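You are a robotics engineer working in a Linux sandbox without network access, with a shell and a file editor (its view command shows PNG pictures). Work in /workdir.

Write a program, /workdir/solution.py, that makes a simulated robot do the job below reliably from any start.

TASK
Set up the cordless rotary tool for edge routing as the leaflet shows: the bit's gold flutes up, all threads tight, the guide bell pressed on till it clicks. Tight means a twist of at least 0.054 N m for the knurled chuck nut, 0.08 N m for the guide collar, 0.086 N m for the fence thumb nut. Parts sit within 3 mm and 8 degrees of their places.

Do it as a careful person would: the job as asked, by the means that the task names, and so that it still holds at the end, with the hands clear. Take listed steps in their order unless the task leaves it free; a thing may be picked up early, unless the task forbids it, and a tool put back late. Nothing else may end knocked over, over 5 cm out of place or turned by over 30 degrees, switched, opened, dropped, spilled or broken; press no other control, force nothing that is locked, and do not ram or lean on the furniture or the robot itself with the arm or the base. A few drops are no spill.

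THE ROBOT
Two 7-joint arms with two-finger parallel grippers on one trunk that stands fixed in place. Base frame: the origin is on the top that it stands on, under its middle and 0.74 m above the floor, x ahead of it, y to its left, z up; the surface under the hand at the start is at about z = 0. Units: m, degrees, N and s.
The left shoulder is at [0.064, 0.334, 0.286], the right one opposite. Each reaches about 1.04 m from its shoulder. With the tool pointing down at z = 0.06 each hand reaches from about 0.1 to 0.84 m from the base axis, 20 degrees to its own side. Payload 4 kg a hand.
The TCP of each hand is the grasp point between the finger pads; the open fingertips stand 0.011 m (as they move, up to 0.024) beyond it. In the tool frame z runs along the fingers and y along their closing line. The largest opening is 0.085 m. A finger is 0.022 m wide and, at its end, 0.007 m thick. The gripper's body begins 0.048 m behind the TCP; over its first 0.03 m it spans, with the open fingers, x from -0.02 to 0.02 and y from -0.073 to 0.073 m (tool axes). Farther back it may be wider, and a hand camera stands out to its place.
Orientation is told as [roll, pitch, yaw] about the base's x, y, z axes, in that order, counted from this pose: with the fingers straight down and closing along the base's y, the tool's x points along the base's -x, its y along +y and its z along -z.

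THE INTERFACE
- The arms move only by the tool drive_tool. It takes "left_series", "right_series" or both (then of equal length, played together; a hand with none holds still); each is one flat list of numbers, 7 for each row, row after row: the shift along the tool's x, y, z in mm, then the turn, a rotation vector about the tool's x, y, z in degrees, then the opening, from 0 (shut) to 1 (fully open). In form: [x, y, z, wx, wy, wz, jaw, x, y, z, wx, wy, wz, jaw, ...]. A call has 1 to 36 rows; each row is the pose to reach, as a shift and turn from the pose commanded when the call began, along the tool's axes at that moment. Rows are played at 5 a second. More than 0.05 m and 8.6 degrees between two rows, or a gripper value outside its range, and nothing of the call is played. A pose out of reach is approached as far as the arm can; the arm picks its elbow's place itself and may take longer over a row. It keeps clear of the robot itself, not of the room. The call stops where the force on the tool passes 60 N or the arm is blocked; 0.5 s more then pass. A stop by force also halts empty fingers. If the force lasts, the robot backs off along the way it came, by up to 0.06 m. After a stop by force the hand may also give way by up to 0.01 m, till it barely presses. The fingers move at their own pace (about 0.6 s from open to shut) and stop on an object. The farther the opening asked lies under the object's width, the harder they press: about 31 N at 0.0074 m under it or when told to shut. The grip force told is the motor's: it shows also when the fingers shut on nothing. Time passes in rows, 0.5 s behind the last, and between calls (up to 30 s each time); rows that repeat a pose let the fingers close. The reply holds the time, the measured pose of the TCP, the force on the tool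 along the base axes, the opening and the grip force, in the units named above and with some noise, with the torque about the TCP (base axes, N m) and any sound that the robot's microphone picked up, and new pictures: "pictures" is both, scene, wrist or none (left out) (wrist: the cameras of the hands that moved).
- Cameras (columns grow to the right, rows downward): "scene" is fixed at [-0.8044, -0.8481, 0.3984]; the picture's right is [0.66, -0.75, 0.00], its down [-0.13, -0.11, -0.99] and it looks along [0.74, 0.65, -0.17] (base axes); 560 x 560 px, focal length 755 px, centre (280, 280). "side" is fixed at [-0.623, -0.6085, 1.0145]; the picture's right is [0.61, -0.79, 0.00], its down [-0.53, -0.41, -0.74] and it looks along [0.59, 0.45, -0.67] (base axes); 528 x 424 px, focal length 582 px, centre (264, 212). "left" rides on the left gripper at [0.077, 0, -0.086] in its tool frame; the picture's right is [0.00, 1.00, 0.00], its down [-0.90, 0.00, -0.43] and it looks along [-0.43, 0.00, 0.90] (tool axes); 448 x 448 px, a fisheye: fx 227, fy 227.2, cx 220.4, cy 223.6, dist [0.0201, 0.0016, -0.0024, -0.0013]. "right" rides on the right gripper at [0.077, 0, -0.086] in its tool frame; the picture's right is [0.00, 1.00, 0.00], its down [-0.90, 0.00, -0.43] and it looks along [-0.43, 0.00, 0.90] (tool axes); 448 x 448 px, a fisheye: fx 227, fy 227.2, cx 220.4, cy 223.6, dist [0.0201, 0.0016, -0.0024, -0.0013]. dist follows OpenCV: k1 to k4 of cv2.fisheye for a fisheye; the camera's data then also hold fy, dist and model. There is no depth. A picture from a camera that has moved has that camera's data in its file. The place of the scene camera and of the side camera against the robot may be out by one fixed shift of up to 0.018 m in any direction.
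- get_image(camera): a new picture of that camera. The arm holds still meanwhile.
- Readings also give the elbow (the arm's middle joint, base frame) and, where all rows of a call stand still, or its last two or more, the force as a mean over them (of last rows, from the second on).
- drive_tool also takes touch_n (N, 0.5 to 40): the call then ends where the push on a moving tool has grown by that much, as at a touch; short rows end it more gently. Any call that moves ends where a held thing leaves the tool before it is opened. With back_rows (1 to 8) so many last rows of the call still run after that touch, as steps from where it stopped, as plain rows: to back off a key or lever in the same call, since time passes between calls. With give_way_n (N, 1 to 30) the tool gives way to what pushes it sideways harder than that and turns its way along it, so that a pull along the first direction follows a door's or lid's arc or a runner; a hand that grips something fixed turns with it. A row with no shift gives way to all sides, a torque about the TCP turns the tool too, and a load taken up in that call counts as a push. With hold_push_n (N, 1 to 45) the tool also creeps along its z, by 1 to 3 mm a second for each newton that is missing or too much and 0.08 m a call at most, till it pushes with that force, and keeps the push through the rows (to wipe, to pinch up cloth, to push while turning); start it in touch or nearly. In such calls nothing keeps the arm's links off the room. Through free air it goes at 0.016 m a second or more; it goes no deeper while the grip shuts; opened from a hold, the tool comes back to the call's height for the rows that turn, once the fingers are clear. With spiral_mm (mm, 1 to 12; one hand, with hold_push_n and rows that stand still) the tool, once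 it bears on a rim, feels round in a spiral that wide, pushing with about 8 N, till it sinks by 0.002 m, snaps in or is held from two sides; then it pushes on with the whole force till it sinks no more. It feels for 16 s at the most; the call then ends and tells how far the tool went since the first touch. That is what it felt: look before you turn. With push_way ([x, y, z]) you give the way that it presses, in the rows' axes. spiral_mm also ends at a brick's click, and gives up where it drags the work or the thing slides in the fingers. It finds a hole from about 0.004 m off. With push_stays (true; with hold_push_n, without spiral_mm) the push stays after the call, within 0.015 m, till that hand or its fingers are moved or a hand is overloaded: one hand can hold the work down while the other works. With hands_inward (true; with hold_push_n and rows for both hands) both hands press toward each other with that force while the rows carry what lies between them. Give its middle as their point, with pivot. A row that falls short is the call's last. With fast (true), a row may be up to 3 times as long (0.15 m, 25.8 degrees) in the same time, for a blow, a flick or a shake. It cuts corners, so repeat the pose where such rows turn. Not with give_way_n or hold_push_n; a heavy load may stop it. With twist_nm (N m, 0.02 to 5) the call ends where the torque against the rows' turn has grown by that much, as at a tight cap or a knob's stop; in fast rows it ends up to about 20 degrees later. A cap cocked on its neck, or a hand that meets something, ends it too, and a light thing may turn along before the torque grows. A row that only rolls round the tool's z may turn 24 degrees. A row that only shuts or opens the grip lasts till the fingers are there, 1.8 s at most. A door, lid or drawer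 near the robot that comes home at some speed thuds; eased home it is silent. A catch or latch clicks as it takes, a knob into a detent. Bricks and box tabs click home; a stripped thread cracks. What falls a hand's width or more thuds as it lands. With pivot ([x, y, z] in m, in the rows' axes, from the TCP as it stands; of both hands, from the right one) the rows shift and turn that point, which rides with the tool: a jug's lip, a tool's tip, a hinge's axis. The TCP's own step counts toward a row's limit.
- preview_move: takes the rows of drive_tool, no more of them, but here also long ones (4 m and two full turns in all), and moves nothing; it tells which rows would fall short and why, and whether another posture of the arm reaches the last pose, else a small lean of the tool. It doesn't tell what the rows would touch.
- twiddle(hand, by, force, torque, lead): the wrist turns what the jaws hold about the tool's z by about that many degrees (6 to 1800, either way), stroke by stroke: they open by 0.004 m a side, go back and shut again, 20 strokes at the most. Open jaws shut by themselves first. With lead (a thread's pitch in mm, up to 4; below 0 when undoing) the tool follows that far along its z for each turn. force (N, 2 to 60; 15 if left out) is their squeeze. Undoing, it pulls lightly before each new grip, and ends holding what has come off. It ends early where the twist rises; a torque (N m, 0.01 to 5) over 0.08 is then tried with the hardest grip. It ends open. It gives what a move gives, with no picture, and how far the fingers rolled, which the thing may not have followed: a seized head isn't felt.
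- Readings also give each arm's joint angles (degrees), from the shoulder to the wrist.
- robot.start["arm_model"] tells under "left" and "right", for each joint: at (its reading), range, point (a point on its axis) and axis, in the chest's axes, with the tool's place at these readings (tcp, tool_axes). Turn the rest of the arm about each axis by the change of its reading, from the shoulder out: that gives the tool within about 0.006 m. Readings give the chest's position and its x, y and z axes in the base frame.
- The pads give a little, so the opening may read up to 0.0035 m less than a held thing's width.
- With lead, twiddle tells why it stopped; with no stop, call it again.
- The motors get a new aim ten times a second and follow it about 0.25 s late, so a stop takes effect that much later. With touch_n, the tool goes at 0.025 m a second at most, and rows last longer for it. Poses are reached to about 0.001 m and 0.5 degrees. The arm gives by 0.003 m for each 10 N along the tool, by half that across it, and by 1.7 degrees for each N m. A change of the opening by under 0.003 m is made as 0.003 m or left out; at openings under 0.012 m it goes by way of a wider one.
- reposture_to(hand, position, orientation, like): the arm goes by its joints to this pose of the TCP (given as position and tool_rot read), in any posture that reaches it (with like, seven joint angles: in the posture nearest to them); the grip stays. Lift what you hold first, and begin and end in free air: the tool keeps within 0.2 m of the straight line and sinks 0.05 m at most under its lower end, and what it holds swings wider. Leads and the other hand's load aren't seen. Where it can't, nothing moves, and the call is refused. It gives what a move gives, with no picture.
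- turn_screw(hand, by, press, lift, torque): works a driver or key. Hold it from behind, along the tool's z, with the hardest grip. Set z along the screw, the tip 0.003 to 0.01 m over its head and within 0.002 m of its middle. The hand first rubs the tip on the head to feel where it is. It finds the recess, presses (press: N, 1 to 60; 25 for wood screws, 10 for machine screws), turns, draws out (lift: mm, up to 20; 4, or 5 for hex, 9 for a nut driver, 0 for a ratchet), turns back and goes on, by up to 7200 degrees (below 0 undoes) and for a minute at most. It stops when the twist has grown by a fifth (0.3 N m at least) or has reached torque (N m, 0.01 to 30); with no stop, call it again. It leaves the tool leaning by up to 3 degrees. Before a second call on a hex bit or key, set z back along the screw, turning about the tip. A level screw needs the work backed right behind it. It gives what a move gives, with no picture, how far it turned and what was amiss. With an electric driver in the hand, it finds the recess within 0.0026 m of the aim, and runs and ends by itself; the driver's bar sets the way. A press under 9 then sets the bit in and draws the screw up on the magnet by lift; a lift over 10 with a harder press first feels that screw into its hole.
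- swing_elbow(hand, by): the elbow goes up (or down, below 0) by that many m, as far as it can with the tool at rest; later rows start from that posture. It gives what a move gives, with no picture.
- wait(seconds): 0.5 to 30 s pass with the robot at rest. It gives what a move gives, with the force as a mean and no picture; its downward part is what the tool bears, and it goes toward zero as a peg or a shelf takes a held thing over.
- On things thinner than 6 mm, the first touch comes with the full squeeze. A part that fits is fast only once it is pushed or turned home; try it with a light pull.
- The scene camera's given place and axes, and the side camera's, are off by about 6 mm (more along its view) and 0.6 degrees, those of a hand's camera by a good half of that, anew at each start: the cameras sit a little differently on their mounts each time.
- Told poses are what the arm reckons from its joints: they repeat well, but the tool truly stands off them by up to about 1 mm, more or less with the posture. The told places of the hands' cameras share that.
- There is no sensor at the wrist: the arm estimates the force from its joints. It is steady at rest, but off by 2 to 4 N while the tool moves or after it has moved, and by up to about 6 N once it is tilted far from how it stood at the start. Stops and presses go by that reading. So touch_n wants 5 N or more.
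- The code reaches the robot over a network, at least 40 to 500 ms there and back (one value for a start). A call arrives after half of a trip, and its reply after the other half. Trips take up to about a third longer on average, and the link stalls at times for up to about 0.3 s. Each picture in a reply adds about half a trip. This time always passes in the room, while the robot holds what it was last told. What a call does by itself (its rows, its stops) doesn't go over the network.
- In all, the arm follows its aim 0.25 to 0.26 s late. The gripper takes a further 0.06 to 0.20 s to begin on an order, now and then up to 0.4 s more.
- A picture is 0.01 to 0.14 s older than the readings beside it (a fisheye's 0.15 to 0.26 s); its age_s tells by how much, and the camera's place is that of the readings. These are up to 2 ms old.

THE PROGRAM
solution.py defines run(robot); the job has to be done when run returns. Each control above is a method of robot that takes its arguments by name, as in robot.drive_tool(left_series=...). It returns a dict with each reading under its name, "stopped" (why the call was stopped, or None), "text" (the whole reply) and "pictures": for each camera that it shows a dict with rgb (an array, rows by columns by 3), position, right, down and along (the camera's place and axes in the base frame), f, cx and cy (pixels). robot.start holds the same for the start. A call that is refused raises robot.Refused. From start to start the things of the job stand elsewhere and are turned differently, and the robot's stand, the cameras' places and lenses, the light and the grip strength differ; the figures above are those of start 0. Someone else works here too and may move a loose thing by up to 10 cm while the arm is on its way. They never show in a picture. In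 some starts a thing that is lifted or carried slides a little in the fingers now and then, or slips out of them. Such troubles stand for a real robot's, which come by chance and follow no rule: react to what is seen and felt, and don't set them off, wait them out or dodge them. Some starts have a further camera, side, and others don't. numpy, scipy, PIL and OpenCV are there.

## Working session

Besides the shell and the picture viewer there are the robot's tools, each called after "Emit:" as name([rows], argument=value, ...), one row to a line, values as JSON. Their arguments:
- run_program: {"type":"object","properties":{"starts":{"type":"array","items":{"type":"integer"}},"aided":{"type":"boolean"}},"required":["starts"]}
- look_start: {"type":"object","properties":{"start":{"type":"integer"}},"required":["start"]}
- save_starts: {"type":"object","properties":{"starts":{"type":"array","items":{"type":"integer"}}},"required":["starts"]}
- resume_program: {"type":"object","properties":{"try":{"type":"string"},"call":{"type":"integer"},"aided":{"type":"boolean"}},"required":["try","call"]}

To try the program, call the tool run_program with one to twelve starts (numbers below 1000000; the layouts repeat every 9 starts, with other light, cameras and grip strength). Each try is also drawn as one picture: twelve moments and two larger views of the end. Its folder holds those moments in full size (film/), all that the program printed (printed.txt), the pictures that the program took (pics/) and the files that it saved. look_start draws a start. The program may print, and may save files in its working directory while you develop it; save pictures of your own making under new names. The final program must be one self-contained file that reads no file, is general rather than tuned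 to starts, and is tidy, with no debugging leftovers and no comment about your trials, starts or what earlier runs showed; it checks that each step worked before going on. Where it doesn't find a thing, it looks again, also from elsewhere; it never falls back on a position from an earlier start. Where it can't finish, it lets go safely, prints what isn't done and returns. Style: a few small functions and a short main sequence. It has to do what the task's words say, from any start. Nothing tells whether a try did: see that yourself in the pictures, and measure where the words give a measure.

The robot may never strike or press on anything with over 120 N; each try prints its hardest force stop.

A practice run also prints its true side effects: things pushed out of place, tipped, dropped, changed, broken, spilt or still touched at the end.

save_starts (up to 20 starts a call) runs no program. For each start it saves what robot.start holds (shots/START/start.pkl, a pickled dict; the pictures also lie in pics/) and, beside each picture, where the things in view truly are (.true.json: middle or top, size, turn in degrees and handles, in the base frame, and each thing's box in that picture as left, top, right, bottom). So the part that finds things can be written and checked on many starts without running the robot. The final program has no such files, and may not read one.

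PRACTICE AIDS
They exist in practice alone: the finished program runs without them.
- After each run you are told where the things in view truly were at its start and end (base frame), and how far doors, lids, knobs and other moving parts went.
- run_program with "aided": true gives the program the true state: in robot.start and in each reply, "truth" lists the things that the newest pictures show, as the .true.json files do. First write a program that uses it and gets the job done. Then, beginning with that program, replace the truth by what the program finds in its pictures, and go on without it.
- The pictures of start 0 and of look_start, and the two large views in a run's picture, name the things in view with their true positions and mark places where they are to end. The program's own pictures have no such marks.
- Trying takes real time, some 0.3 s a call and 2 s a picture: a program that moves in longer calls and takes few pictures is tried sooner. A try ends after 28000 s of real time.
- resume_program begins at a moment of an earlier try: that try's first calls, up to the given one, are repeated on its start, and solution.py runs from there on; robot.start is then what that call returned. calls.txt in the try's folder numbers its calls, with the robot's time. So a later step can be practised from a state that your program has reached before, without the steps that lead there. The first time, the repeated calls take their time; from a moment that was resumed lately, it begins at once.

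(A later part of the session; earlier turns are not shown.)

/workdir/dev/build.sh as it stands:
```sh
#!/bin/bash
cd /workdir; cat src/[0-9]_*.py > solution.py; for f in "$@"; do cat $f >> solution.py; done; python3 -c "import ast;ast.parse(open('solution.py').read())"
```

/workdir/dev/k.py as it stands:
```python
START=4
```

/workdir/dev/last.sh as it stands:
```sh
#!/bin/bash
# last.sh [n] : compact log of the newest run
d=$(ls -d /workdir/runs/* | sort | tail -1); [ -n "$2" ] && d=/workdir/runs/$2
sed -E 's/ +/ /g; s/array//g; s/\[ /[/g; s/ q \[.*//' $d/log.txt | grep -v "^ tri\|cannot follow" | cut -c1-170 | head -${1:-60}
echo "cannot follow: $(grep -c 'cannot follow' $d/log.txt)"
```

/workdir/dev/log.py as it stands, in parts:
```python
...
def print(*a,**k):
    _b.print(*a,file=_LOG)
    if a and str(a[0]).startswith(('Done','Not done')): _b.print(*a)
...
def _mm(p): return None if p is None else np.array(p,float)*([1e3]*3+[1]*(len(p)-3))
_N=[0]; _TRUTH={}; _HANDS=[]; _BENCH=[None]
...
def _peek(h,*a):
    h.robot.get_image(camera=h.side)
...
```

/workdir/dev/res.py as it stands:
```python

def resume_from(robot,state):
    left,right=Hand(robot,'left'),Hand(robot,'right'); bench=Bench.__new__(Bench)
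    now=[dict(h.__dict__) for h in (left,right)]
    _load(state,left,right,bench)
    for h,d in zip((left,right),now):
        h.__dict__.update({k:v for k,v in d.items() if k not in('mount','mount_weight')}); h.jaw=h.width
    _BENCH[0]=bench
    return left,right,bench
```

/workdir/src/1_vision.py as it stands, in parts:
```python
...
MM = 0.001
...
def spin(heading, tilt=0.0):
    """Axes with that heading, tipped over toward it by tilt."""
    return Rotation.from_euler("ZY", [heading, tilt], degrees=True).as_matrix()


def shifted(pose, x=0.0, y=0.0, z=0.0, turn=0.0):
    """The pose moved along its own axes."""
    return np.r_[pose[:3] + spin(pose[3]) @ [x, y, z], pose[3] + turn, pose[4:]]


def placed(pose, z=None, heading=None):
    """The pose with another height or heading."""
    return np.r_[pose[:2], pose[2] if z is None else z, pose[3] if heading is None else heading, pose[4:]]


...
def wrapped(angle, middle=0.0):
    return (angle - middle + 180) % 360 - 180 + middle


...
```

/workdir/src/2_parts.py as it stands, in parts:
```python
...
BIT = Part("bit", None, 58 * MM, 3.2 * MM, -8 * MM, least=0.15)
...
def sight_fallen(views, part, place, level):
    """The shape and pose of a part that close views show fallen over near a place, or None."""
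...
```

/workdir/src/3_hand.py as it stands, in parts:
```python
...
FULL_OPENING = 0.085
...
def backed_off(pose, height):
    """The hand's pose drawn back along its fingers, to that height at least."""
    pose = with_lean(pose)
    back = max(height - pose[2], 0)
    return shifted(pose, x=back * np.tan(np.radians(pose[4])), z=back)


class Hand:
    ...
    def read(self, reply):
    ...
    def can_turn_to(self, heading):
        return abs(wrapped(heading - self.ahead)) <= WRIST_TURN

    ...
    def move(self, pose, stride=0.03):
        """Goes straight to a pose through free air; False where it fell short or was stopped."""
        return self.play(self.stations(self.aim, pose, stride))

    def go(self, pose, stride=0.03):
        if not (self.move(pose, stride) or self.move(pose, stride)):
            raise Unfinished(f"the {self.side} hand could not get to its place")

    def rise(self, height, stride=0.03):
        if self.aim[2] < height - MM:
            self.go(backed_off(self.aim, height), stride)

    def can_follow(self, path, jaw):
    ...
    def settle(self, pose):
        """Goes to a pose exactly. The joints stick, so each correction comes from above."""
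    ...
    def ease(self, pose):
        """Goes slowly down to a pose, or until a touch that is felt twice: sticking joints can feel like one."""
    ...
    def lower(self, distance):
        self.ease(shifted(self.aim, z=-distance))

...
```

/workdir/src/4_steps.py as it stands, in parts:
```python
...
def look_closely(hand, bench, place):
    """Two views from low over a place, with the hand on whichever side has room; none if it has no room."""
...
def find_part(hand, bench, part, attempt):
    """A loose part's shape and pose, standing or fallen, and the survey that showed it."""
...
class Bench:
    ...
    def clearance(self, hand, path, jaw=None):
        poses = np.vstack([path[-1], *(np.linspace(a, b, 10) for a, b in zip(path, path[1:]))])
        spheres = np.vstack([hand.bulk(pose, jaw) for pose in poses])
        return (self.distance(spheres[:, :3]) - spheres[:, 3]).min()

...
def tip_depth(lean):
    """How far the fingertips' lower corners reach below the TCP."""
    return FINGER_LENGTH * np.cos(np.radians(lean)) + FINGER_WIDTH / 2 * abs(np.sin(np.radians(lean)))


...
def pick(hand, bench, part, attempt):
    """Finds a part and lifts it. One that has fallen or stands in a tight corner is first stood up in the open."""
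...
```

Emit:
resume_program(try="033_start4", call=153, aided=true)

```text
start 4: the program ran to its end; ended at 642 s after 325 calls; force stops 0; side effects: none; picture: runs/036_start4/film.png
truly, at the start (base frame, m): collet middle [0.155, 0.13, 0.023], turned -90.0 degrees; fluted trimming bit middle [0.155, 0.18, 0.041], turned -90.0 degrees; edge fence middle [0.256, -0.209, 0.009], turned -95.0 degrees; knurled chuck nut middle [0.141, 0.235, 0.023], turned -90.0 degrees; guide collar middle [0.034, 0.123, 0.017], turned -96.0 degrees; guide bell middle [0.15, -0.155, 0.036], turned -111.0 degrees; fence thumb nut middle [0.008, -0.13, 0.007], turned -104.0 degrees; fence thumb nut middle [0.014, -0.088, 0.007], turned -81.0 degrees; edge guide leaflet middle [0.333, 0.119, 0.133], turned -91.0 degrees; cordless rotary tool middle [0.125, 0.0, 0.087], turned -90.0 degrees; sander leaflet middle [0.339, -0.6, 0.133], turned -90.0 degrees
truly, at the end (base frame, m): collet middle [0.125, 0.0, 0.165], turned -113.0 degrees; fluted trimming bit middle [0.174, 0.093, 0.002], turned -75.0 degrees; edge fence middle [0.256, -0.209, 0.009], turned -95.0 degrees; knurled chuck nut middle [0.141, 0.235, 0.023], turned -90.0 degrees; guide collar middle [0.034, 0.123, 0.017], turned -96.0 degrees; guide bell middle [0.15, -0.155, 0.036], turned -111.0 degrees; fence thumb nut middle [0.008, -0.13, 0.007], turned -104.0 degrees; fence thumb nut middle [0.014, -0.088, 0.007], turned -81.0 degrees; cordless rotary tool middle [0.125, 0.0, 0.087], turned -90.0 degrees; edge guide leaflet middle [0.333, 0.119, 0.133], turned -91.0 degrees; blue t-shirt middle [0.064, 0.617, 0.032], its own corners (two of the hem, then the upper outer ends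) [[0.059, 0.696, 0.001], [0.069, 0.624, 0.001], [-0.034, 0.567, 0.001], [0.141, 0.672, 0.001]], the middle of its top edge [0.042, 0.533, 0.005], 20% lying open
Not done the bit could not be put in its place
```

```bash
cd /workdir && dev/last.sh 50
```

```text
cwd /workdir/runs/036_start4
 spot #11 bit 2 [140.69 136.32 70. 180. ] 0.03
 suspects #11 bit [([182.04, 76.31, 4.6 ]), ([139.04, 237.31, 4.6 ]), ([195.04, 70.31, 4.6 ])]
 sight_fallen #21 bit [182.04 76.31 4.6 ] (90, 0.0, ([187.27, 72.87, 1.6 , -25.94, 90. ]))
 plan bit [194.46 69.37 24. 154.06 0. ] [154.06267573813267]
 shows #30 bit True [187.27 72.87 1.6 -25.94 90. ] [0.0853, 0.0227]
 settle #31 [194.46 69.37 29. 154.06 0. ] miss [0.04 -0.27 -0.5 ]
 ! #32 t=235 r [194.5 69.9 24.1] [-1.3, -1.8, 2.1] w 0.0227 stopped in row 7 (right hand): touch
 ! #33 t=237 r [194.7 69.9 24.1] [-1.6, -2.1, 0.1] w 0.0227 stopped in row 4 (right hand): touch
 ease [194.46 69.37 18. 154.06 0. ] [194.7 69.9 24.1]
 shut 0.0027 [193.9 70. 23.8] [-1.1, -2.5, 2.8]
 hold bit 90 [7.22 -0. 22.2 ] lean 90.0
 ! #36 t=240 r [194.5 68.9 82. ] [-1.5, -2.4, -0.8] w 0.0 stopped in row 4 (right hand): the held thing left the tool; the commanded pose is now the measured one
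 SHORT [194.46 69.37 82.1 154.06 0. ] [194.5 68.9 82. ] [54.2, 35.6, -24.6, 108.7, 22.0, 40.3, 62.2]
Trying again: there is no room to set the bit down.
 settle #39 [193.76 69.71 53.8 154.06 0. ] miss [-0.16 0.09 0. ]
 ! #41 t=248 r [194.3 70.3 26.8] [-1.9, -1.5, 2.1] w 0.0 stopped in row 3 (right hand): touch
 ! #42 t=249 r [194.3 70.3 26.7] [-1.9, -1.6, 2.0] w 0.0 stopped in row 4 (right hand): touch
 ease [193.76 69.71 19.8 154.06 0. ] [194.3 70.3 26.7]
 lower [-1.9, -1.6, 2.0] top [187.81 73.48 4.5 154.06]
 TRUE moved fluted trimming bit [174. 84. 2.] yaw 70.0 tilt 90
 spot #55 bit 2 [157.94 94.99 70. 180. ] 0.00
 suspects #55 bit [([182.95, 81.31, 4.6 ]), ([138.95, 238.31, 4.6 ]), ([195.95, 76.31, 4.6 ])]
 sight_fallen #65 bit [182.95 81.31 4.6 ] (90, 0.0, ([189.28, 78.05, 1.6 , -19.95, 90. ]))
 plan bit [196.8 75.32 24. 160.05 0. ] [160.05397371306742]
 shows #74 bit True [189.28 78.05 1.6 -19.95 90. ] [0.0853, 0.0235]
 settle #79 [196.8 75.32 29. 160.05 0. ] miss [-0.2 -0.02 0. ]
 ! #80 t=306 r [197.1 75. 24. ] [-1.5, -1.3, 0.8] w 0.0235 stopped in row 7 (right hand): touch
 ! #81 t=307 r [197.1 75. 24. ] [-1.8, -1.7, 0.5] w 0.0235 stopped in row 5 (right hand): touch
 ease [196.8 75.32 18. 160.05 0. ] [197.1 75. 24. ]
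 shut 0.0027 [197. 75.3 24.1] [-2.1, -4.1, 4.8]
 hold bit 90 [8.2 -0. 22.5] lean 90.0
 ! #84 t=311 r [196.9 74.8 82.7] [-0.3, -1.3, -1.0] w 0.0 stopped in row 4 (right hand): the held thing left the tool; the commanded pose is now the measured one
 SHORT [196.68 75.34 82. 160.05 0. ] [196.9 74.8 82.7] [49.7, 37.9, -31.7, 107.1, 28.4, 43.0, 62.6]
Trying again: there is no room to set the bit down.
 settle #88 [196.98 75.25 54.1 160.05 0. ] miss [0.32 -0.05 -0.1 ]
 ! #90 t=320 r [197.2 75.1 26.6] [-2.3, -2.4, 1.7] w 0.0 stopped in row 3 (right hand): touch
 ! #91 t=322 r [197.4 75.6 26.7] [-2.0, -2.2, 1.7] w 0.0 stopped in row 5 (right hand): touch
 ease [196.72 75.23 20.1 160.05 0. ] [197.4 75.6 26.7]
 lower [-2.0, -2.2, 1.7] top [189.69 78.38 4.2 160.05]
 TRUE moved fluted trimming bit [174. 86. 2.] yaw 75.0 tilt 90
 spot #103 bit 2 [141.1 213. 70. 180. ] 0.03
 suspects #103 bit [([186.14, 83.5 , 4.6 ]), ([199.14, 79.5 , 4.6 ]), ([135.14, 235.5 , 4.6 ])]
 sight_fallen #112 bit [186.14 83.5 4.6 ] (90, 0.0, ([189.4 , 82.04, 1.6 , -14.5 , 90. ]))
 plan bit [197.15 80.04 24. 165.5 0. ] [165.50129301812103]
 shows #121 bit True [189.4 82.04 1.6 -14.5 90. ] [0.0853, 0.0232]
 settle #123 [197.15 80.04 29. 165.5 0. ] miss [0.05 -0.24 -0.7 ]
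 ! #124 t=366 r [197.9 80.4 24.1] [-1.7, -0.9, 0.7] w 0.0232 stopped in row 8 (right hand): touch
 ! #125 t=368 r [197. 80.3 24. ] [-1.1, -0.8, 1.5] w 0.0232 stopped in row 5 (right hand): touch
 ease [197.15 80.04 18. 165.5 0. ] [197. 80.3 24. ]
cannot follow: 0
```

```bash
cd /workdir && cat > dev/e2.py <<'E'
def _run(robot):
    import glob,os
    left,h,bench=resume_from(robot,glob.glob('/workdir/runs/033_start%d/s1*.state'%START)[0])
    h.grip(FULL_OPENING)
    shape,pose,views=find_part(h,bench,BIT,0)
    for slide,press,lean in ((-17,2,0),(-17,5,0),(-27,2,0),(3,5,0),(-17,3,-15),(-17,3,-25)):
        close=look_closely(h,bench,pose)
        shape,pose=sight_fallen(close,BIT,pose,bench.level)
        hd=wrapped(pose[3]+180,h.ahead)
        p=pose[:3]+spin(*pose[3:])[:,2]*slide*MM
        grip=np.r_[p[:2],tip_depth(lean),hd,lean]
        print('CASE',slide,press,lean,bench.clearance(h,[backed_off(grip,0.1),grip],0.012))
        h.go(backed_off(grip,0.1)); h.grip(0.012); h.go(backed_off(grip,0.04)); h.settle(shifted(grip,z=5*MM))
        h.ease(shifted(grip,z=-6*MM)); h.move(shifted(h.aim,z=-press*MM)); h.read(robot.wait(seconds=0.5)); print('RES pressed',h.position[2],h.force)
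        h.grip(0); h.read(robot.wait(seconds=0.5)); w=[h.width]; print('RES shut',h.position[2],h.force)
        z=h.position[2]
        for dz in (1,3,8,25):
            h.move(placed(h.aim,z=z+dz*MM),0.003); w.append(h.width)
        _peek(h)
        for dx in (-20,0):
            h.move(shifted(placed(grip,z=z+0.025),x=dx*MM)); w.append(h.width)
        h.read(robot.wait(seconds=10)); w.append(h.width)
        r=robot.get_image(camera='right'); t=r['truth']; t=t.get('things',t) if isinstance(t,dict) else t
        print('RES',w,[(h.axes.T@(np.array(x['centre'])-h.position)*1e3,x['tilt']) for x in t if 'bit' in x['name']])
        h.go(placed(h.aim,z=z+0.005)); h.lower(0.008); h.grip(0.014); h.rise(0.1); h.go(h.aim*[1,1,1,1,0]); h.grip(FULL_OPENING)
E
dev/build.sh dev/log.py dev/res.py dev/k.py dev/e2.py
```

```text
(no output)
```

Emit:
resume_program(try="033_start4", call=153, aided=true)

```text
start 4: the program ran to its end; ended at 548 s after 248 calls; force stops 0; side effects: none; picture: runs/037_start4/film.png
truly, at the start (base frame, m): collet middle [0.155, 0.13, 0.023], turned -90.0 degrees; fluted trimming bit middle [0.155, 0.18, 0.041], turned -90.0 degrees; edge fence middle [0.256, -0.209, 0.009], turned -95.0 degrees; knurled chuck nut middle [0.141, 0.235, 0.023], turned -90.0 degrees; guide collar middle [0.034, 0.123, 0.017], turned -96.0 degrees; guide bell middle [0.15, -0.155, 0.036], turned -111.0 degrees; fence thumb nut middle [0.008, -0.13, 0.007], turned -104.0 degrees; fence thumb nut middle [0.014, -0.088, 0.007], turned -81.0 degrees; edge guide leaflet middle [0.333, 0.119, 0.133], turned -91.0 degrees; cordless rotary tool middle [0.125, 0.0, 0.087], turned -90.0 degrees; sander leaflet middle [0.339, -0.6,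 0.133], turned -90.0 degrees
truly, at the end (base frame, m): collet middle [0.125, 0.0, 0.165], turned -111.0 degrees; fluted trimming bit middle [0.178, 0.089, 0.002], turned 82.0 degrees; edge fence middle [0.256, -0.209, 0.009], turned -95.0 degrees; knurled chuck nut middle [0.141, 0.235, 0.023], turned -90.0 degrees; guide collar middle [0.034, 0.123, 0.017], turned -96.0 degrees; guide bell middle [0.15, -0.155, 0.036], turned -111.0 degrees; fence thumb nut middle [0.008, -0.13, 0.007], turned -104.0 degrees; fence thumb nut middle [0.014, -0.088, 0.007], turned -81.0 degrees; edge guide leaflet middle [0.348, 0.122, 0.133], turned -91.0 degrees; cordless rotary tool middle [0.125, 0.0, 0.087], turned -90.0 degrees; blue t-shirt middle [0.064, 0.617, 0.032], its own corners (two of the hem, then the upper outer ends) [[0.059, 0.696, 0.001], [0.069, 0.624, 0.001], [-0.034, 0.567, 0.001], [0.141, 0.672, 0.001]], the middle of its top edge [0.042, 0.533, 0.005], 20% lying open
```

```bash
cd /workdir && dev/last.sh 500 | grep -E "CASE|RES|Trace|Error|left the tool"
```

```text
CASE -17 2 0 -0.0051805317207221785
RES pressed 0.0351 [-1.7, -3.4, 4.3]
RES shut 0.0357 [-1.2, -3.3, 6.4]
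RES [0.0, 0.0, 0.0, 0.0, 0.0, 0.0, 0.0, 0.0] [(([-0.34, -11.67, 57.3 ]), 90)]
CASE -17 5 0 -0.0051453945399594705
RES pressed 0.0291 [-1.1, -4.0, 10.1]
RES shut 0.0296 [-2.2, -4.7, 11.7]
RES [0.0, 0.0, 0.0, 0.0, 0.0, 0.0, 0.0, 0.0] [(([0.79, -17.15, 51.89]), 90)]
CASE -27 2 0 -0.005751207041644425
RES pressed 0.0357 [-1.8, -2.2, 3.8]
RES shut 0.0356 [-1.3, 0.1, 4.1]
RES [0.0, 0.0, 0.0, 0.0, 0.0, 0.0, 0.0, 0.0] [(([-8.01, -37.4 , 58.44]), 90)]
CASE 3 5 0 0.002214086507317359
RES pressed 0.0247 [-3.2, -4.6, 15.1]
RES shut 0.0238 [-6.6, -10.0, 16.3]
RES [0.0, 0.0, 0.0, 0.0, 0.0, 0.0, 0.0, 0.0] [(([22.31, -46.44, 43.99]), 90)]
CASE -17 3 -15 0.002839907990926961
RES pressed 0.0285 [-3.6, -4.2, 8.4]
RES shut 0.0283 [-4.5, -14.4, 17.3]
RES [0.0, 0.0, 0.0, 0.0, 0.0, 0.0, 0.0, 0.0] [(([-5.32, -46.99, 48.8 ]), 90)]
CASE -17 3 -25 0.008595508430577607
RES pressed 0.0284 [-1.8, -6.0, 12.5]
RES shut 0.0289 [-1.7, -9.6, 14.9]
RES [0.0, 0.0, 0.0, 0.0, 0.0, 0.0, 0.0, 0.0] [(([-14.92, -36.56, 47.98]), 90)]
```

```bash
cd /workdir && python3 - <<'E'
s=open('dev/e2.py').read()
s=s.replace('''    h.grip(FULL_OPENING)
    shape,pose,views=find_part(h,bench,BIT,0)
''','''    pick(h,bench,BIT,0)
    h.go(placed(h.aim,z=0.12)); h.go([0.085,0.2,0.1,90,0]); h.go([0.085,0.2,0.05,90,-20]); h.grip(0.03); h.hold=None
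    h.read(robot.wait(seconds=2)); h.rise(0.12); h.go(h.aim*[1,1,1,1,0]); h.grip(FULL_OPENING)
    print('RES laid #',_N[0])
    shape,pose,views=find_part(h,bench,BIT,2)
''')
s=s.replace("hd=wrapped(pose[3]+180,h.ahead)","hd=wrapped(pose[3],h.ahead); hd=hd if h.can_turn_to(hd) and abs(hd-100)<90 else wrapped(hd+180,h.ahead)")
s=s.replace("(-17,3,-15),(-17,3,-25)","(-17,3,-25),(-17,3,-45)")
open('dev/e2.py','w').write(s)
E
echo "START=0" > dev/k.py; dev/build.sh dev/log.py dev/res.py dev/k.py dev/e2.py
```

```text
(no output)
```

Emit:
resume_program(try="033_start0", call=106, aided=true)

```text
start 0: the program ran to its end; ended at 185 s after 41 calls; force stops 0; side effects: eg bit is still touched; picture: runs/038_start0/film.png
truly, at the start (base frame, m): collet middle [0.155, 0.08, 0.023], turned -90.0 degrees; fluted trimming bit middle [0.155, 0.13, 0.041], turned -90.0 degrees; edge fence middle [0.3, -0.306, 0.009], turned -117.0 degrees; knurled chuck nut middle [0.166, 0.168, 0.023], turned -89.0 degrees; guide collar middle [0.065, 0.132, 0.017], turned -57.0 degrees; guide bell middle [0.162, -0.203, 0.036], turned -87.0 degrees; fence thumb nut middle [0.037, -0.115, 0.007], turned -107.0 degrees; fence thumb nut middle [0.08, -0.207, 0.007], turned -65.0 degrees; edge guide leaflet middle [0.311, 0.076, 0.133], turned -97.0 degrees; cordless rotary tool middle [0.125, -0.05, 0.087], turned -90.0 degrees; sander leaflet middle [0.339, -0.65, 0.133], turned -90.0 degrees
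truly, at the end (base frame, m): collet middle [0.125, -0.05, 0.165], turned -112.0 degrees; fluted trimming bit middle [0.101, 0.183, 0.083], turned -159.0 degrees; edge fence middle [0.3, -0.306, 0.009], turned -117.0 degrees; knurled chuck nut middle [0.166, 0.168, 0.023], turned -89.0 degrees; guide collar middle [0.065, 0.132, 0.017], turned -57.0 degrees; guide bell middle [0.162, -0.203, 0.036], turned -87.0 degrees; fence thumb nut middle [0.037, -0.115, 0.007], turned -107.0 degrees; fence thumb nut middle [0.08, -0.207, 0.007], turned -65.0 degrees; edge guide leaflet middle [0.311, 0.076, 0.133], turned -97.0 degrees; cordless rotary tool middle [0.125, -0.05, 0.087], turned -90.0 degrees; blue t-shirt middle [0.064, 0.567, 0.032], its own corners (two of the hem, then the upper outer ends) [[0.059, 0.646, 0.001], [0.068, 0.574, 0.001], [-0.034, 0.517, 0.001], [0.141, 0.622, 0.001]], the middle of its top edge [0.042, 0.483, 0.005], 20% lying open
Traceback Traceback (most recent call last):
  File "solution.py", line 1402, in run
    try: _run(_Robot(robot))
         ~~~~^^^^^^^^^^^^^^^
  File "solution.py", line 1420, in _run
    h.go(placed(h.aim,z=0.12)); h.go([0.085,0.2,0.1,90,0]); h.go([0.085,0.2,0.05,90,-20]); h.grip(0.03); h.hold=None
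                                ~~~~^^^^^^^^^^^^^^^^^^^^^^
  File "solution.py", line 559, in go
    raise Unfinished(f"the {self.side} hand could not get to its place")
<run_path>.Unfinished: the right hand could not get to its place
```

```bash
cd /workdir && dev/last.sh 500 | grep -E "CASE|RES|Trace|Error|left the tool|sight_f|Unfin"
```

```text
Traceback (most recent call last):
<run_path>.Unfinished: the right hand could not get to its place
```

```bash
cd /workdir && sed -i 's/h.go(\[0.085,0.2,0.1,90,0\]); h.go(\[0.085,0.2,0.05,90,-20\]);/h.go([0.07,0.19,0.1,180,0]); h.go([0.06,0.19,0.052,180,20]);/' dev/e2.py && sed -i 's/hd=hd if h.can_turn_to(hd) and abs(hd-100)<90 else wrapped(hd+180,h.ahead)/hd=hd if abs(hd-180)<90 else wrapped(hd+180,h.ahead)/; s/(-17,3,-25),(-17,3,-45)/(-17,3,25),(-17,3,35)/' dev/e2.py && dev/build.sh dev/log.py dev/res.py dev/k.py dev/e2.py
```

```text
(no output)
```

Emit:
resume_program(try="033_start0", call=106, aided=true)

```text
start 0: the program ran to its end; ended at 398 s after 185 calls; force stops 0; side effects: none; picture: runs/039_start0/film.png
truly, at the start (base frame, m): collet middle [0.155, 0.08, 0.023], turned -90.0 degrees; fluted trimming bit middle [0.155, 0.13, 0.041], turned -90.0 degrees; edge fence middle [0.3, -0.306, 0.009], turned -117.0 degrees; knurled chuck nut middle [0.166, 0.168, 0.023], turned -89.0 degrees; guide collar middle [0.065, 0.132, 0.017], turned -57.0 degrees; guide bell middle [0.162, -0.203, 0.036], turned -87.0 degrees; fence thumb nut middle [0.037, -0.115, 0.007], turned -107.0 degrees; fence thumb nut middle [0.08, -0.207, 0.007], turned -65.0 degrees; edge guide leaflet middle [0.311, 0.076, 0.133], turned -97.0 degrees; cordless rotary tool middle [0.125, -0.05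, 0.087], turned -90.0 degrees; sander leaflet middle [0.339, -0.65, 0.133], turned -90.0 degrees
truly, at the end (base frame, m): fluted trimming bit middle [0.009, 0.103, 0.002], turned -64.0 degrees; edge fence middle [0.3, -0.306, 0.009], turned -117.0 degrees; knurled chuck nut middle [0.166, 0.168, 0.023], turned -89.0 degrees; guide collar middle [0.065, 0.132, 0.017], turned -57.0 degrees; guide bell middle [0.162, -0.203, 0.036], turned -87.0 degrees; fence thumb nut middle [0.037, -0.115, 0.007], turned -107.0 degrees; fence thumb nut middle [0.08, -0.207, 0.007], turned -65.0 degrees; cordless rotary tool middle [0.125, -0.05, 0.087], turned -90.0 degrees; edge guide leaflet middle [0.311, 0.076, 0.133], turned -97.0 degrees; blue t-shirt middle [0.064, 0.567, 0.032], its own corners (two of the hem, then the upper outer ends) [[0.059, 0.646, 0.001], [0.068, 0.574, 0.001], [-0.034, 0.517, 0.001], [0.141, 0.622, 0.001]], the middle of its top edge [0.042, 0.483, 0.005], 20% lying open
Traceback Traceback (most recent call last):
  File "solution.py", line 1402, in run
    try: _run(_Robot(robot))
         ~~~~^^^^^^^^^^^^^^^
  File "solution.py", line 1426, in _run
    shape,pose=sight_fallen(close,BIT,pose,bench.level)
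    ^^^^^^^^^^
TypeError: cannot unpack non-iterable NoneType object
```

```bash
cd /workdir && dev/last.sh 500 | grep -E "CASE|RES|Trace|Error|left the tool|sight_f|Unfin"
```

```text
RES laid # 45
 sight_fallen #63 bit [30.82 190.35 4.6 ] (90, 0.0, ([25.31, 192.28, 1.6 , -181.33, 90. ]))
 sight_fallen #73 bit [25.31 192.28 1.6 -181.33 90. ] (90, 0.0, ([24.75, 192.16, 1.6 , -181.21, 90. ]))
CASE -17 2 0 0.01580989931523722
RES pressed 0.0243 [-0.8, -0.1, 4.0]
RES shut 0.0263 [-2.0, -0.5, 7.4]
RES [0.0, 0.0, 0.0, 0.0, 0.0, 0.0, 0.0, 0.0] [(([-0.65, 2.34, 49.11]), 90)]
 sight_fallen #109 bit [24.75 192.16 1.6 -181.21 90. ] (90, 0.0, ([25.83, 196.37, 1.6 , -180.58, 90. ]))
CASE -17 5 0 0.011373476136609696
RES pressed 0.0242 [-0.2, -2.4, 10.3]
RES shut 0.024 [-0.4, -2.0, 8.5]
RES [0.0027, 0.0027, 0.0027, 0.0027, 0.0027, 0.0027, 0.0027, 0.0027] [(([-0.28, 0.32, 22.9 ]), 90)]
 sight_fallen #146 bit [25.83 196.37 1.6 -180.58 90. ] (90, 0.0, ([25.15, 195.92, 1.6 , -180.41, 90. ]))
CASE -27 2 0 0.010591484192216706
RES pressed 0.0241 [-1.0, -0.5, 4.1]
RES shut 0.0239 [-0.9, -0.2, 2.2]
RES [0.0, 0.0, 0.0, 0.0, 0.0, 0.0, 0.0, 0.0] [(([41.67, -92.88, 46.71]), 90)]
 sight_fallen #185 bit [25.15 195.92 1.6 -180.41 90. ] None
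Traceback (most recent call last):
TypeError: cannot unpack non-iterable NoneType object
```

```bash
cd /workdir && python3 - <<'E'
s=open('dev/e2.py').read()
i=s.index("    pick(h,bench,BIT,0)"); j=s.index("    shape,pose,views=find_part(h,bench,BIT,2)")
s=s[:i]+s[j:]
s=s.replace("((-17,2,0),(-17,5,0),(-27,2,0),(3,5,0),(-17,3,25),(-17,3,35))","((-17,7,0),(-17,6,25),(0,6,35),(0,6,35),(-17,6,0),(3,6,0),(-30,6,0),(-17,6,15))")
s=s.replace("shape,pose=sight_fallen(close,BIT,pose,bench.level)","shape,pose=(close and sight_fallen(close,BIT,pose,bench.level)) or find_part(h,bench,BIT,2)[:2]")
s=s.replace("        h.go(backed_off(grip,0.1)); h.grip(0.012)","        if bench.clearance(h,[backed_off(grip,0.1),grip],0.012)<0.002 or not h.can_follow([backed_off(grip,0.1),grip],0.012): continue\n        h.go(backed_off(grip,0.1)); h.grip(0.012)")
open('dev/e2.py','w').write(s)
E
dev/build.sh dev/log.py dev/res.py dev/k.py dev/e2.py; sed -n 150,152p runs/039_start0/calls.txt
```

```text
150 188.9 s drive_tool
151 190.5 s drive_tool
152 190.5 s preview_move
```

Emit:
resume_program(try="039_start0", call=151, aided=true)

```text
start 0: the program ran to its end; ended at 529 s after 228 calls; force stops 0; side effects: none; picture: runs/040_start0/film.png
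truly, at the start (base frame, m): collet middle [0.155, 0.08, 0.023], turned -90.0 degrees; fluted trimming bit middle [0.155, 0.13, 0.041], turned -90.0 degrees; edge fence middle [0.3, -0.306, 0.009], turned -117.0 degrees; knurled chuck nut middle [0.166, 0.168, 0.023], turned -89.0 degrees; guide collar middle [0.065, 0.132, 0.017], turned -57.0 degrees; guide bell middle [0.162, -0.203, 0.036], turned -87.0 degrees; fence thumb nut middle [0.037, -0.115, 0.007], turned -107.0 degrees; fence thumb nut middle [0.08, -0.207, 0.007], turned -65.0 degrees; edge guide leaflet middle [0.311, 0.076, 0.133], turned -97.0 degrees; cordless rotary tool middle [0.125, -0.05, 0.087], turned -90.0 degrees; sander leaflet middle [0.339, -0.65, 0.133], turned -90.0 degrees
truly, at the end (base frame, m): collet middle [0.125, -0.05, 0.165], turned -112.0 degrees; fluted trimming bit middle [0.003, 0.116, 0.002], turned -76.0 degrees; edge fence middle [0.3, -0.306, 0.009], turned -117.0 degrees; knurled chuck nut middle [0.166, 0.168, 0.023], turned -89.0 degrees; guide collar middle [0.065, 0.132, 0.017], turned -57.0 degrees; guide bell middle [0.162, -0.203, 0.036], turned -87.0 degrees; fence thumb nut middle [0.037, -0.115, 0.007], turned -107.0 degrees; fence thumb nut middle [0.08, -0.207, 0.007], turned -65.0 degrees; cordless rotary tool middle [0.125, -0.05, 0.087], turned -90.0 degrees; edge guide leaflet middle [0.311, 0.076, 0.133], turned -97.0 degrees; blue t-shirt middle [0.064, 0.567, 0.032], its own corners (two of the hem, then the upper outer ends) [[0.059, 0.646, 0.001], [0.068, 0.574, 0.001], [-0.034, 0.517, 0.001], [0.141, 0.622, 0.001]], the middle of its top edge [0.042, 0.483, 0.005], 20% lying open
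```

```bash
cd /workdir && dev/last.sh 900 | grep -E "CASE|RES|Trace|Error|left the tool|Unfin"
```

```text
CASE -17 7 0 0.01565983151364265
RES pressed 0.0241 [-0.5, -2.6, 12.6]
RES shut 0.0262 [-2.3, -0.3, 14.2]
 ! #40 t=248 r [43.1 191.4 27. ] [-1.2, 0.5, -1.0] w 0.0 stopped in row 4 (right hand): the held thing left the tool; the commanded pose is now the measured one
RES [0.0, 0.0, 0.0, 0.0, 0.0, 0.0, 0.0, 0.0] [(([1.4 , 0.89, 49.3 ]), 90)]
CASE -17 6 25 0.01881669376099148
RES pressed 0.0265 [0.9, -3.7, 13.1]
RES shut 0.0263 [-0.4, 1.2, 11.3]
RES [0.0, 0.0, 0.0, 0.0, 0.0, 0.0, 0.0, 0.0] [(([53.88, -88.65, 29.69]), 90)]
CASE 0 6 35 -0.004560911695924132
CASE 0 6 35 -0.004504577394646124
CASE -17 6 0 0.003071922107770443
CASE 3 6 0 -0.0017209584226173386
CASE -30 6 0 0.006219382446873999
RES pressed 0.024 [0.5, -4.0, 15.0]
RES shut 0.0238 [0.6, -3.6, 14.5]
 ! #174 t=444 r [17. 111.9 26.7] [-0.1, -1.0, 1.7] w 0.0 stopped in row 3 (right hand): the held thing left the tool; the commanded pose is now the measured one
RES [0.0027, 0.0, 0.0, 0.0, 0.0, 0.0, 0.0, 0.0] [(([12.96, 4.68, 46.6 ]), 90)]
CASE -17 6 15 0.0056535143734529406
RES pressed 0.026 [-0.8, -1.5, 11.8]
RES shut 0.0259 [-1.4, -1.2, 11.0]
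RES [0.0027, 0.0024, 0.0024, 0.0024, 0.0024, 0.0024, 0.0024, 0.0024] [(([6.81, 0.58, 24.37]), 90)]
```

```bash
cd /workdir && for r in 017 018 023; do for d in runs/${r}_start*; do f=$d/log.txt; [ -f $f ] || f=$d/printed.txt; echo "$(basename $d): $(wc -l < $f) $(grep -E "thud|left the tool|Trying|Not done" $f | grep -v " w 0.0[34]" | sed 's/  */ /g' | cut -c1-110 | head -2 | tr '\n' '|')"; done; done
```

```text
017_start18: 207 
017_start19: 219 Trying again: the fingers missed the fence.|
017_start20: 56  ! #74 t=105 r [129.2 -32. 288. ] [0.2, -0.8, 0.1] w 0.0 heard: thud | stopped in row 5 (right hand): the held|Trying again: the collet slipped out of the fingers.|
017_start21: 209  ! #299 t=566 l [ 134. -168.1 92.9] [-0.3, -1.2, 1.0] w 0.0 stopped in row 5 (left hand): the held thing left | ! #302 t=568 l [ 134.4 -165.6 157.8] [-1.2, 0.7, -1.7] w 0.0 stopped in row 3 (left hand): the held thing lef|
017_start22: 216 Not done: second thumb nut, and the steps after it (the thumb nut does not sit in its place).|
017_start23: 224 
017_start24: 134 Trying again: the bit will not go in.|Not done: bit, and the steps after it (the bit will not go in).|
017_start25: 249 Trying again: the fingers missed the guide collar.| ! #544 t=1050 l [ 36.6 -149.6 290.5] [-0.6, 0.1, 0.8] w 0.0 heard: thud | stopped in row 6 (left hand): the h|
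017_start26: 207 
018_start21: 30 
023_start20: 22 
023_start21: 6 
023_start25: 26 
023_start27: 20 
023_start28: 20 
023_start29: 21 
023_start30: 0 
023_start32: 30 
023_start33: 29 
023_start34: 21 
023_start35: 4 
023_start36: 22 
```

```bash
cd /workdir && cat > dev/e2.py <<'E'
def _run(robot):
    import glob,os
    left,h,bench=resume_from(robot,glob.glob('/workdir/runs/033_start%d/s1*.state'%START)[0])
    shape,pose,views=find_part(h,bench,BIT,2)
    for slide,press,lean0,jaw in CASES:
        close=look_closely(h,bench,pose)
        try: shape,pose=(close and sight_fallen(close,BIT,pose,bench.level)) or find_part(h,bench,BIT,2)[:2]
        except Unfinished: print('RES lost'); return
        for turn,sgn,sl in product((0,180),(1,-1),(slide,slide+15,slide-15)):
            hd=wrapped(pose[3]+turn,h.ahead); lean=sgn*lean0
            p=pose[:3]+spin(*pose[3:])[:,2]*sl*MM
            grip=np.r_[p[:2],tip_depth(lean),hd,lean]
            if h.can_turn_to(hd) and bench.clearance(h,[backed_off(grip,0.1),grip],0.012)>0.002 and h.can_follow([backed_off(grip,0.1),grip],0.012): break
        else: print('RES none'); continue
        h.go(backed_off(grip,0.1)); h.grip(jaw*MM); h.go(backed_off(grip,0.04)); h.settle(shifted(grip,z=5*MM))
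        h.ease(shifted(grip,z=-6*MM)); h.move(shifted(h.aim,z=-press*MM)); z0=h.position[2]
        h.grip(0); w=[h.width]; z=h.position[2]
        h.move(placed(h.aim,z=z+8*MM),0.003); w.append(h.width)
        h.move(placed(h.aim,z=z+50*MM),0.015); w.append(h.width)
        inhand=None
        if h.width>0.001:
            h.move(np.r_[0.05,0.195,z+0.05,180,lean],0.015); w.append(h.width)
            r=robot.get_image(camera='right'); t=r['truth']; t=t.get('things',t) if isinstance(t,dict) else t
            inhand=[(h.axes.T@(np.array(x['centre'])-h.position)*1e3,x['tilt']) for x in t if 'bit' in x['name']]
            h.move(placed(h.aim,z=z+0.005)); h.lower(0.008); pose=np.r_[h.position,0]
        print('RES',(sl,press,lean,jaw),'rose %.1f'%((z-z0)*1e3),np.array(w)*1e3,inhand,_mm(grip[:2].tolist()+[0])[:2])
        h.grip(0.014); h.rise(0.1); h.go(h.aim*[1,1,1,1,0]); h.grip(FULL_OPENING)
E
cat > dev/k.py <<'E'
START=0
CASES=[(-17,4,15,12),(-17,4,10,12),(-17,4,15,20),(-17,2,15,12),(-17,4,6,12),(-17,4,15,12),(-17,6,10,12),(-17,1,10,12),(-17,4,20,12),(-17,4,10,20),(-17,4,15,12),(-17,4,10,12)]
E
dev/build.sh dev/log.py dev/res.py dev/k.py dev/e2.py
```

```text
(no output)
```

Emit:
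resume_program(try="039_start0", call=151, aided=true)

```text
start 0: the program ran to its end; ended at 754 s after 421 calls; force stops 0; side effects: none; picture: runs/041_start0/film.png
truly, at the start (base frame, m): collet middle [0.155, 0.08, 0.023], turned -90.0 degrees; fluted trimming bit middle [0.155, 0.13, 0.041], turned -90.0 degrees; edge fence middle [0.3, -0.306, 0.009], turned -117.0 degrees; knurled chuck nut middle [0.166, 0.168, 0.023], turned -89.0 degrees; guide collar middle [0.065, 0.132, 0.017], turned -57.0 degrees; guide bell middle [0.162, -0.203, 0.036], turned -87.0 degrees; fence thumb nut middle [0.037, -0.115, 0.007], turned -107.0 degrees; fence thumb nut middle [0.08, -0.207, 0.007], turned -65.0 degrees; edge guide leaflet middle [0.311, 0.076, 0.133], turned -97.0 degrees; cordless rotary tool middle [0.125, -0.05, 0.087], turned -90.0 degrees; sander leaflet middle [0.339, -0.65, 0.133], turned -90.0 degrees
truly, at the end (base frame, m): fluted trimming bit middle [0.044, 0.197, 0.002], turned -88.0 degrees; edge fence middle [0.3, -0.306, 0.009], turned -117.0 degrees; knurled chuck nut middle [0.166, 0.168, 0.023], turned -89.0 degrees; guide collar middle [0.065, 0.132, 0.017], turned -57.0 degrees; guide bell middle [0.162, -0.203, 0.036], turned -87.0 degrees; fence thumb nut middle [0.037, -0.115, 0.007], turned -107.0 degrees; fence thumb nut middle [0.08, -0.207, 0.007], turned -65.0 degrees; cordless rotary tool middle [0.125, -0.05, 0.087], turned -90.0 degrees; edge guide leaflet middle [0.311, 0.076, 0.133], turned -97.0 degrees; blue t-shirt middle [0.064, 0.567, 0.032], its own corners (two of the hem, then the upper outer ends) [[0.059, 0.646, 0.001], [0.068, 0.574, 0.001], [-0.034, 0.517, 0.001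], [0.141, 0.622, 0.001]], the middle of its top edge [0.042, 0.483, 0.005], 20% lying open
```

```bash
cd /workdir && dev/last.sh 1900 | grep -E "CASE|RES|Trace|Error|Unfin"
```

```text
RES (-17, 4, 15, 12) rose -0.1 [2.7 2.7 2.7 2.7] [(([5.56, -0.32, 23.46]), 90)] [42.23 191.82]
RES (-17, 4, 10, 12) rose 2.0 [0. 0. 0.] None [56. 195.33]
RES (-17, 4, 15, 20) rose -0.2 [0. 0. 0.] None [49.44 195.2 ]
RES (-17, 2, 15, 12) rose -0.2 [2.7 2.7 2.7 2.7] [(([5.85, -0.04, 23.59]), 90)] [3.88 114.93]
RES (-17, 4, 6, 12) rose 2.0 [0. 0. 0.] None [57.8 196.02]
RES (-17, 4, 15, 12) rose -0.2 [2.7 2.7 2.7 2.7] [(([6.42, 0.2 , 23.64]), 90)] [49.58 196.59]
RES (-17, 6, 10, 12) rose 1.8 [0. 0. 0.] None [53.11 195.59]
RES (-17, 1, 10, 12) rose 2.2 [0. 0. 0.] None [50.77 197.4 ]
RES (-17, 4, 20, 12) rose -0.4 [2.7 2.7 2.7 2.7] [(([8.78, 0.36, 23.41]), 90)] [51.21 195.33]
RES (-17, 4, 10, 20) rose 0.0 [2.7 2.4 2.4 2.4] [(([3.67, -0.1 , 23.82]), 90)] [50.64 195. ]
RES (-17, 4, 15, 12) rose -0.1 [2.7 2.7 2.7 2.7] [(([12.29, 0.45, 21.67]), 90)] [56.58 194.57]
RES (-17, 4, 10, 12) rose 2.6 [0. 0. 0.] None [44.42 195.42]
```

```bash
cd /workdir && cat > dev/k.py <<'E'
START=0
CASES=[(5,3,35,12),(5,3,35,12),(5,2,35,12),(5,3,30,12),(5,4,35,12),(5,1,35,12),(5,3,25,12),(5,3,35,12)]
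E
python3 - <<'E'
s=open('/workdir/dev/e2.py').read()
s=s.replace("            h.move(np.r_[0.05,0.195,z+0.05,180,lean],0.015); w.append(h.width)\n","            h.move(np.r_[0.05,0.195,z+0.1,180,-20],0.015); h.move(np.r_[0.05,0.195,z+0.05,180,lean],0.015); w.append(h.width)\n")
open('/workdir/dev/e2.py','w').write(s)
E
dev/build.sh dev/log.py dev/res.py dev/k.py dev/e2.py
```

```text
(no output)
```

Emit:
resume_program(try="039_start0", call=151, aided=true)

```text
start 0: the program ran to its end; ended at 429 s after 159 calls; force stops 0; side effects: none; picture: runs/042_start0/film.png
truly, at the start (base frame, m): collet middle [0.155, 0.08, 0.023], turned -90.0 degrees; fluted trimming bit middle [0.155, 0.13, 0.041], turned -90.0 degrees; edge fence middle [0.3, -0.306, 0.009], turned -117.0 degrees; knurled chuck nut middle [0.166, 0.168, 0.023], turned -89.0 degrees; guide collar middle [0.065, 0.132, 0.017], turned -57.0 degrees; guide bell middle [0.162, -0.203, 0.036], turned -87.0 degrees; fence thumb nut middle [0.037, -0.115, 0.007], turned -107.0 degrees; fence thumb nut middle [0.08, -0.207, 0.007], turned -65.0 degrees; edge guide leaflet middle [0.311, 0.076, 0.133], turned -97.0 degrees; cordless rotary tool middle [0.125, -0.05, 0.087], turned -90.0 degrees; sander leaflet middle [0.339, -0.65, 0.133], turned -90.0 degrees
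truly, at the end (base frame, m): fluted trimming bit middle [0.111, 0.282, 0.002], turned 114.0 degrees; edge fence middle [0.3, -0.306, 0.009], turned -117.0 degrees; knurled chuck nut middle [0.166, 0.168, 0.023], turned -89.0 degrees; guide collar middle [0.065, 0.132, 0.017], turned -57.0 degrees; guide bell middle [0.162, -0.203, 0.036], turned -87.0 degrees; fence thumb nut middle [0.037, -0.115, 0.007], turned -107.0 degrees; fence thumb nut middle [0.08, -0.207, 0.007], turned -65.0 degrees; edge guide leaflet middle [0.311, 0.076, 0.133], turned -97.0 degrees; cordless rotary tool middle [0.125, -0.05, 0.087], turned -90.0 degrees; blue t-shirt middle [0.064, 0.567, 0.032], its own corners (two of the hem, then the upper outer ends) [[0.059, 0.646, 0.001], [0.068, 0.574, 0.001], [-0.034, 0.517, 0.001], [0.141, 0.622, 0.001]], the middle of its top edge [0.042, 0.483, 0.005], 20% lying open
```

```bash
cd /workdir && dev/last.sh 1900 | grep -E "CASE|RES|Trace|Error|Unfin"
```

```text
RES (5, 3, 35, 12) rose -0.2 [3.3 3.3 3.3 3.3] [(([-4.18, 0.05, 33.08]), 90)] [20.67 192.25]
RES (5, 3, 35, 12) rose -0.3 [3.3 3.3 3.3 3.3] [(([-3.18, 0.62, 31.95]), 90)] [50.17 197.91]
RES (5, 2, 35, 12) rose -0.3 [0. 0. 0.] None [49.77 195.09]
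RES lost
```

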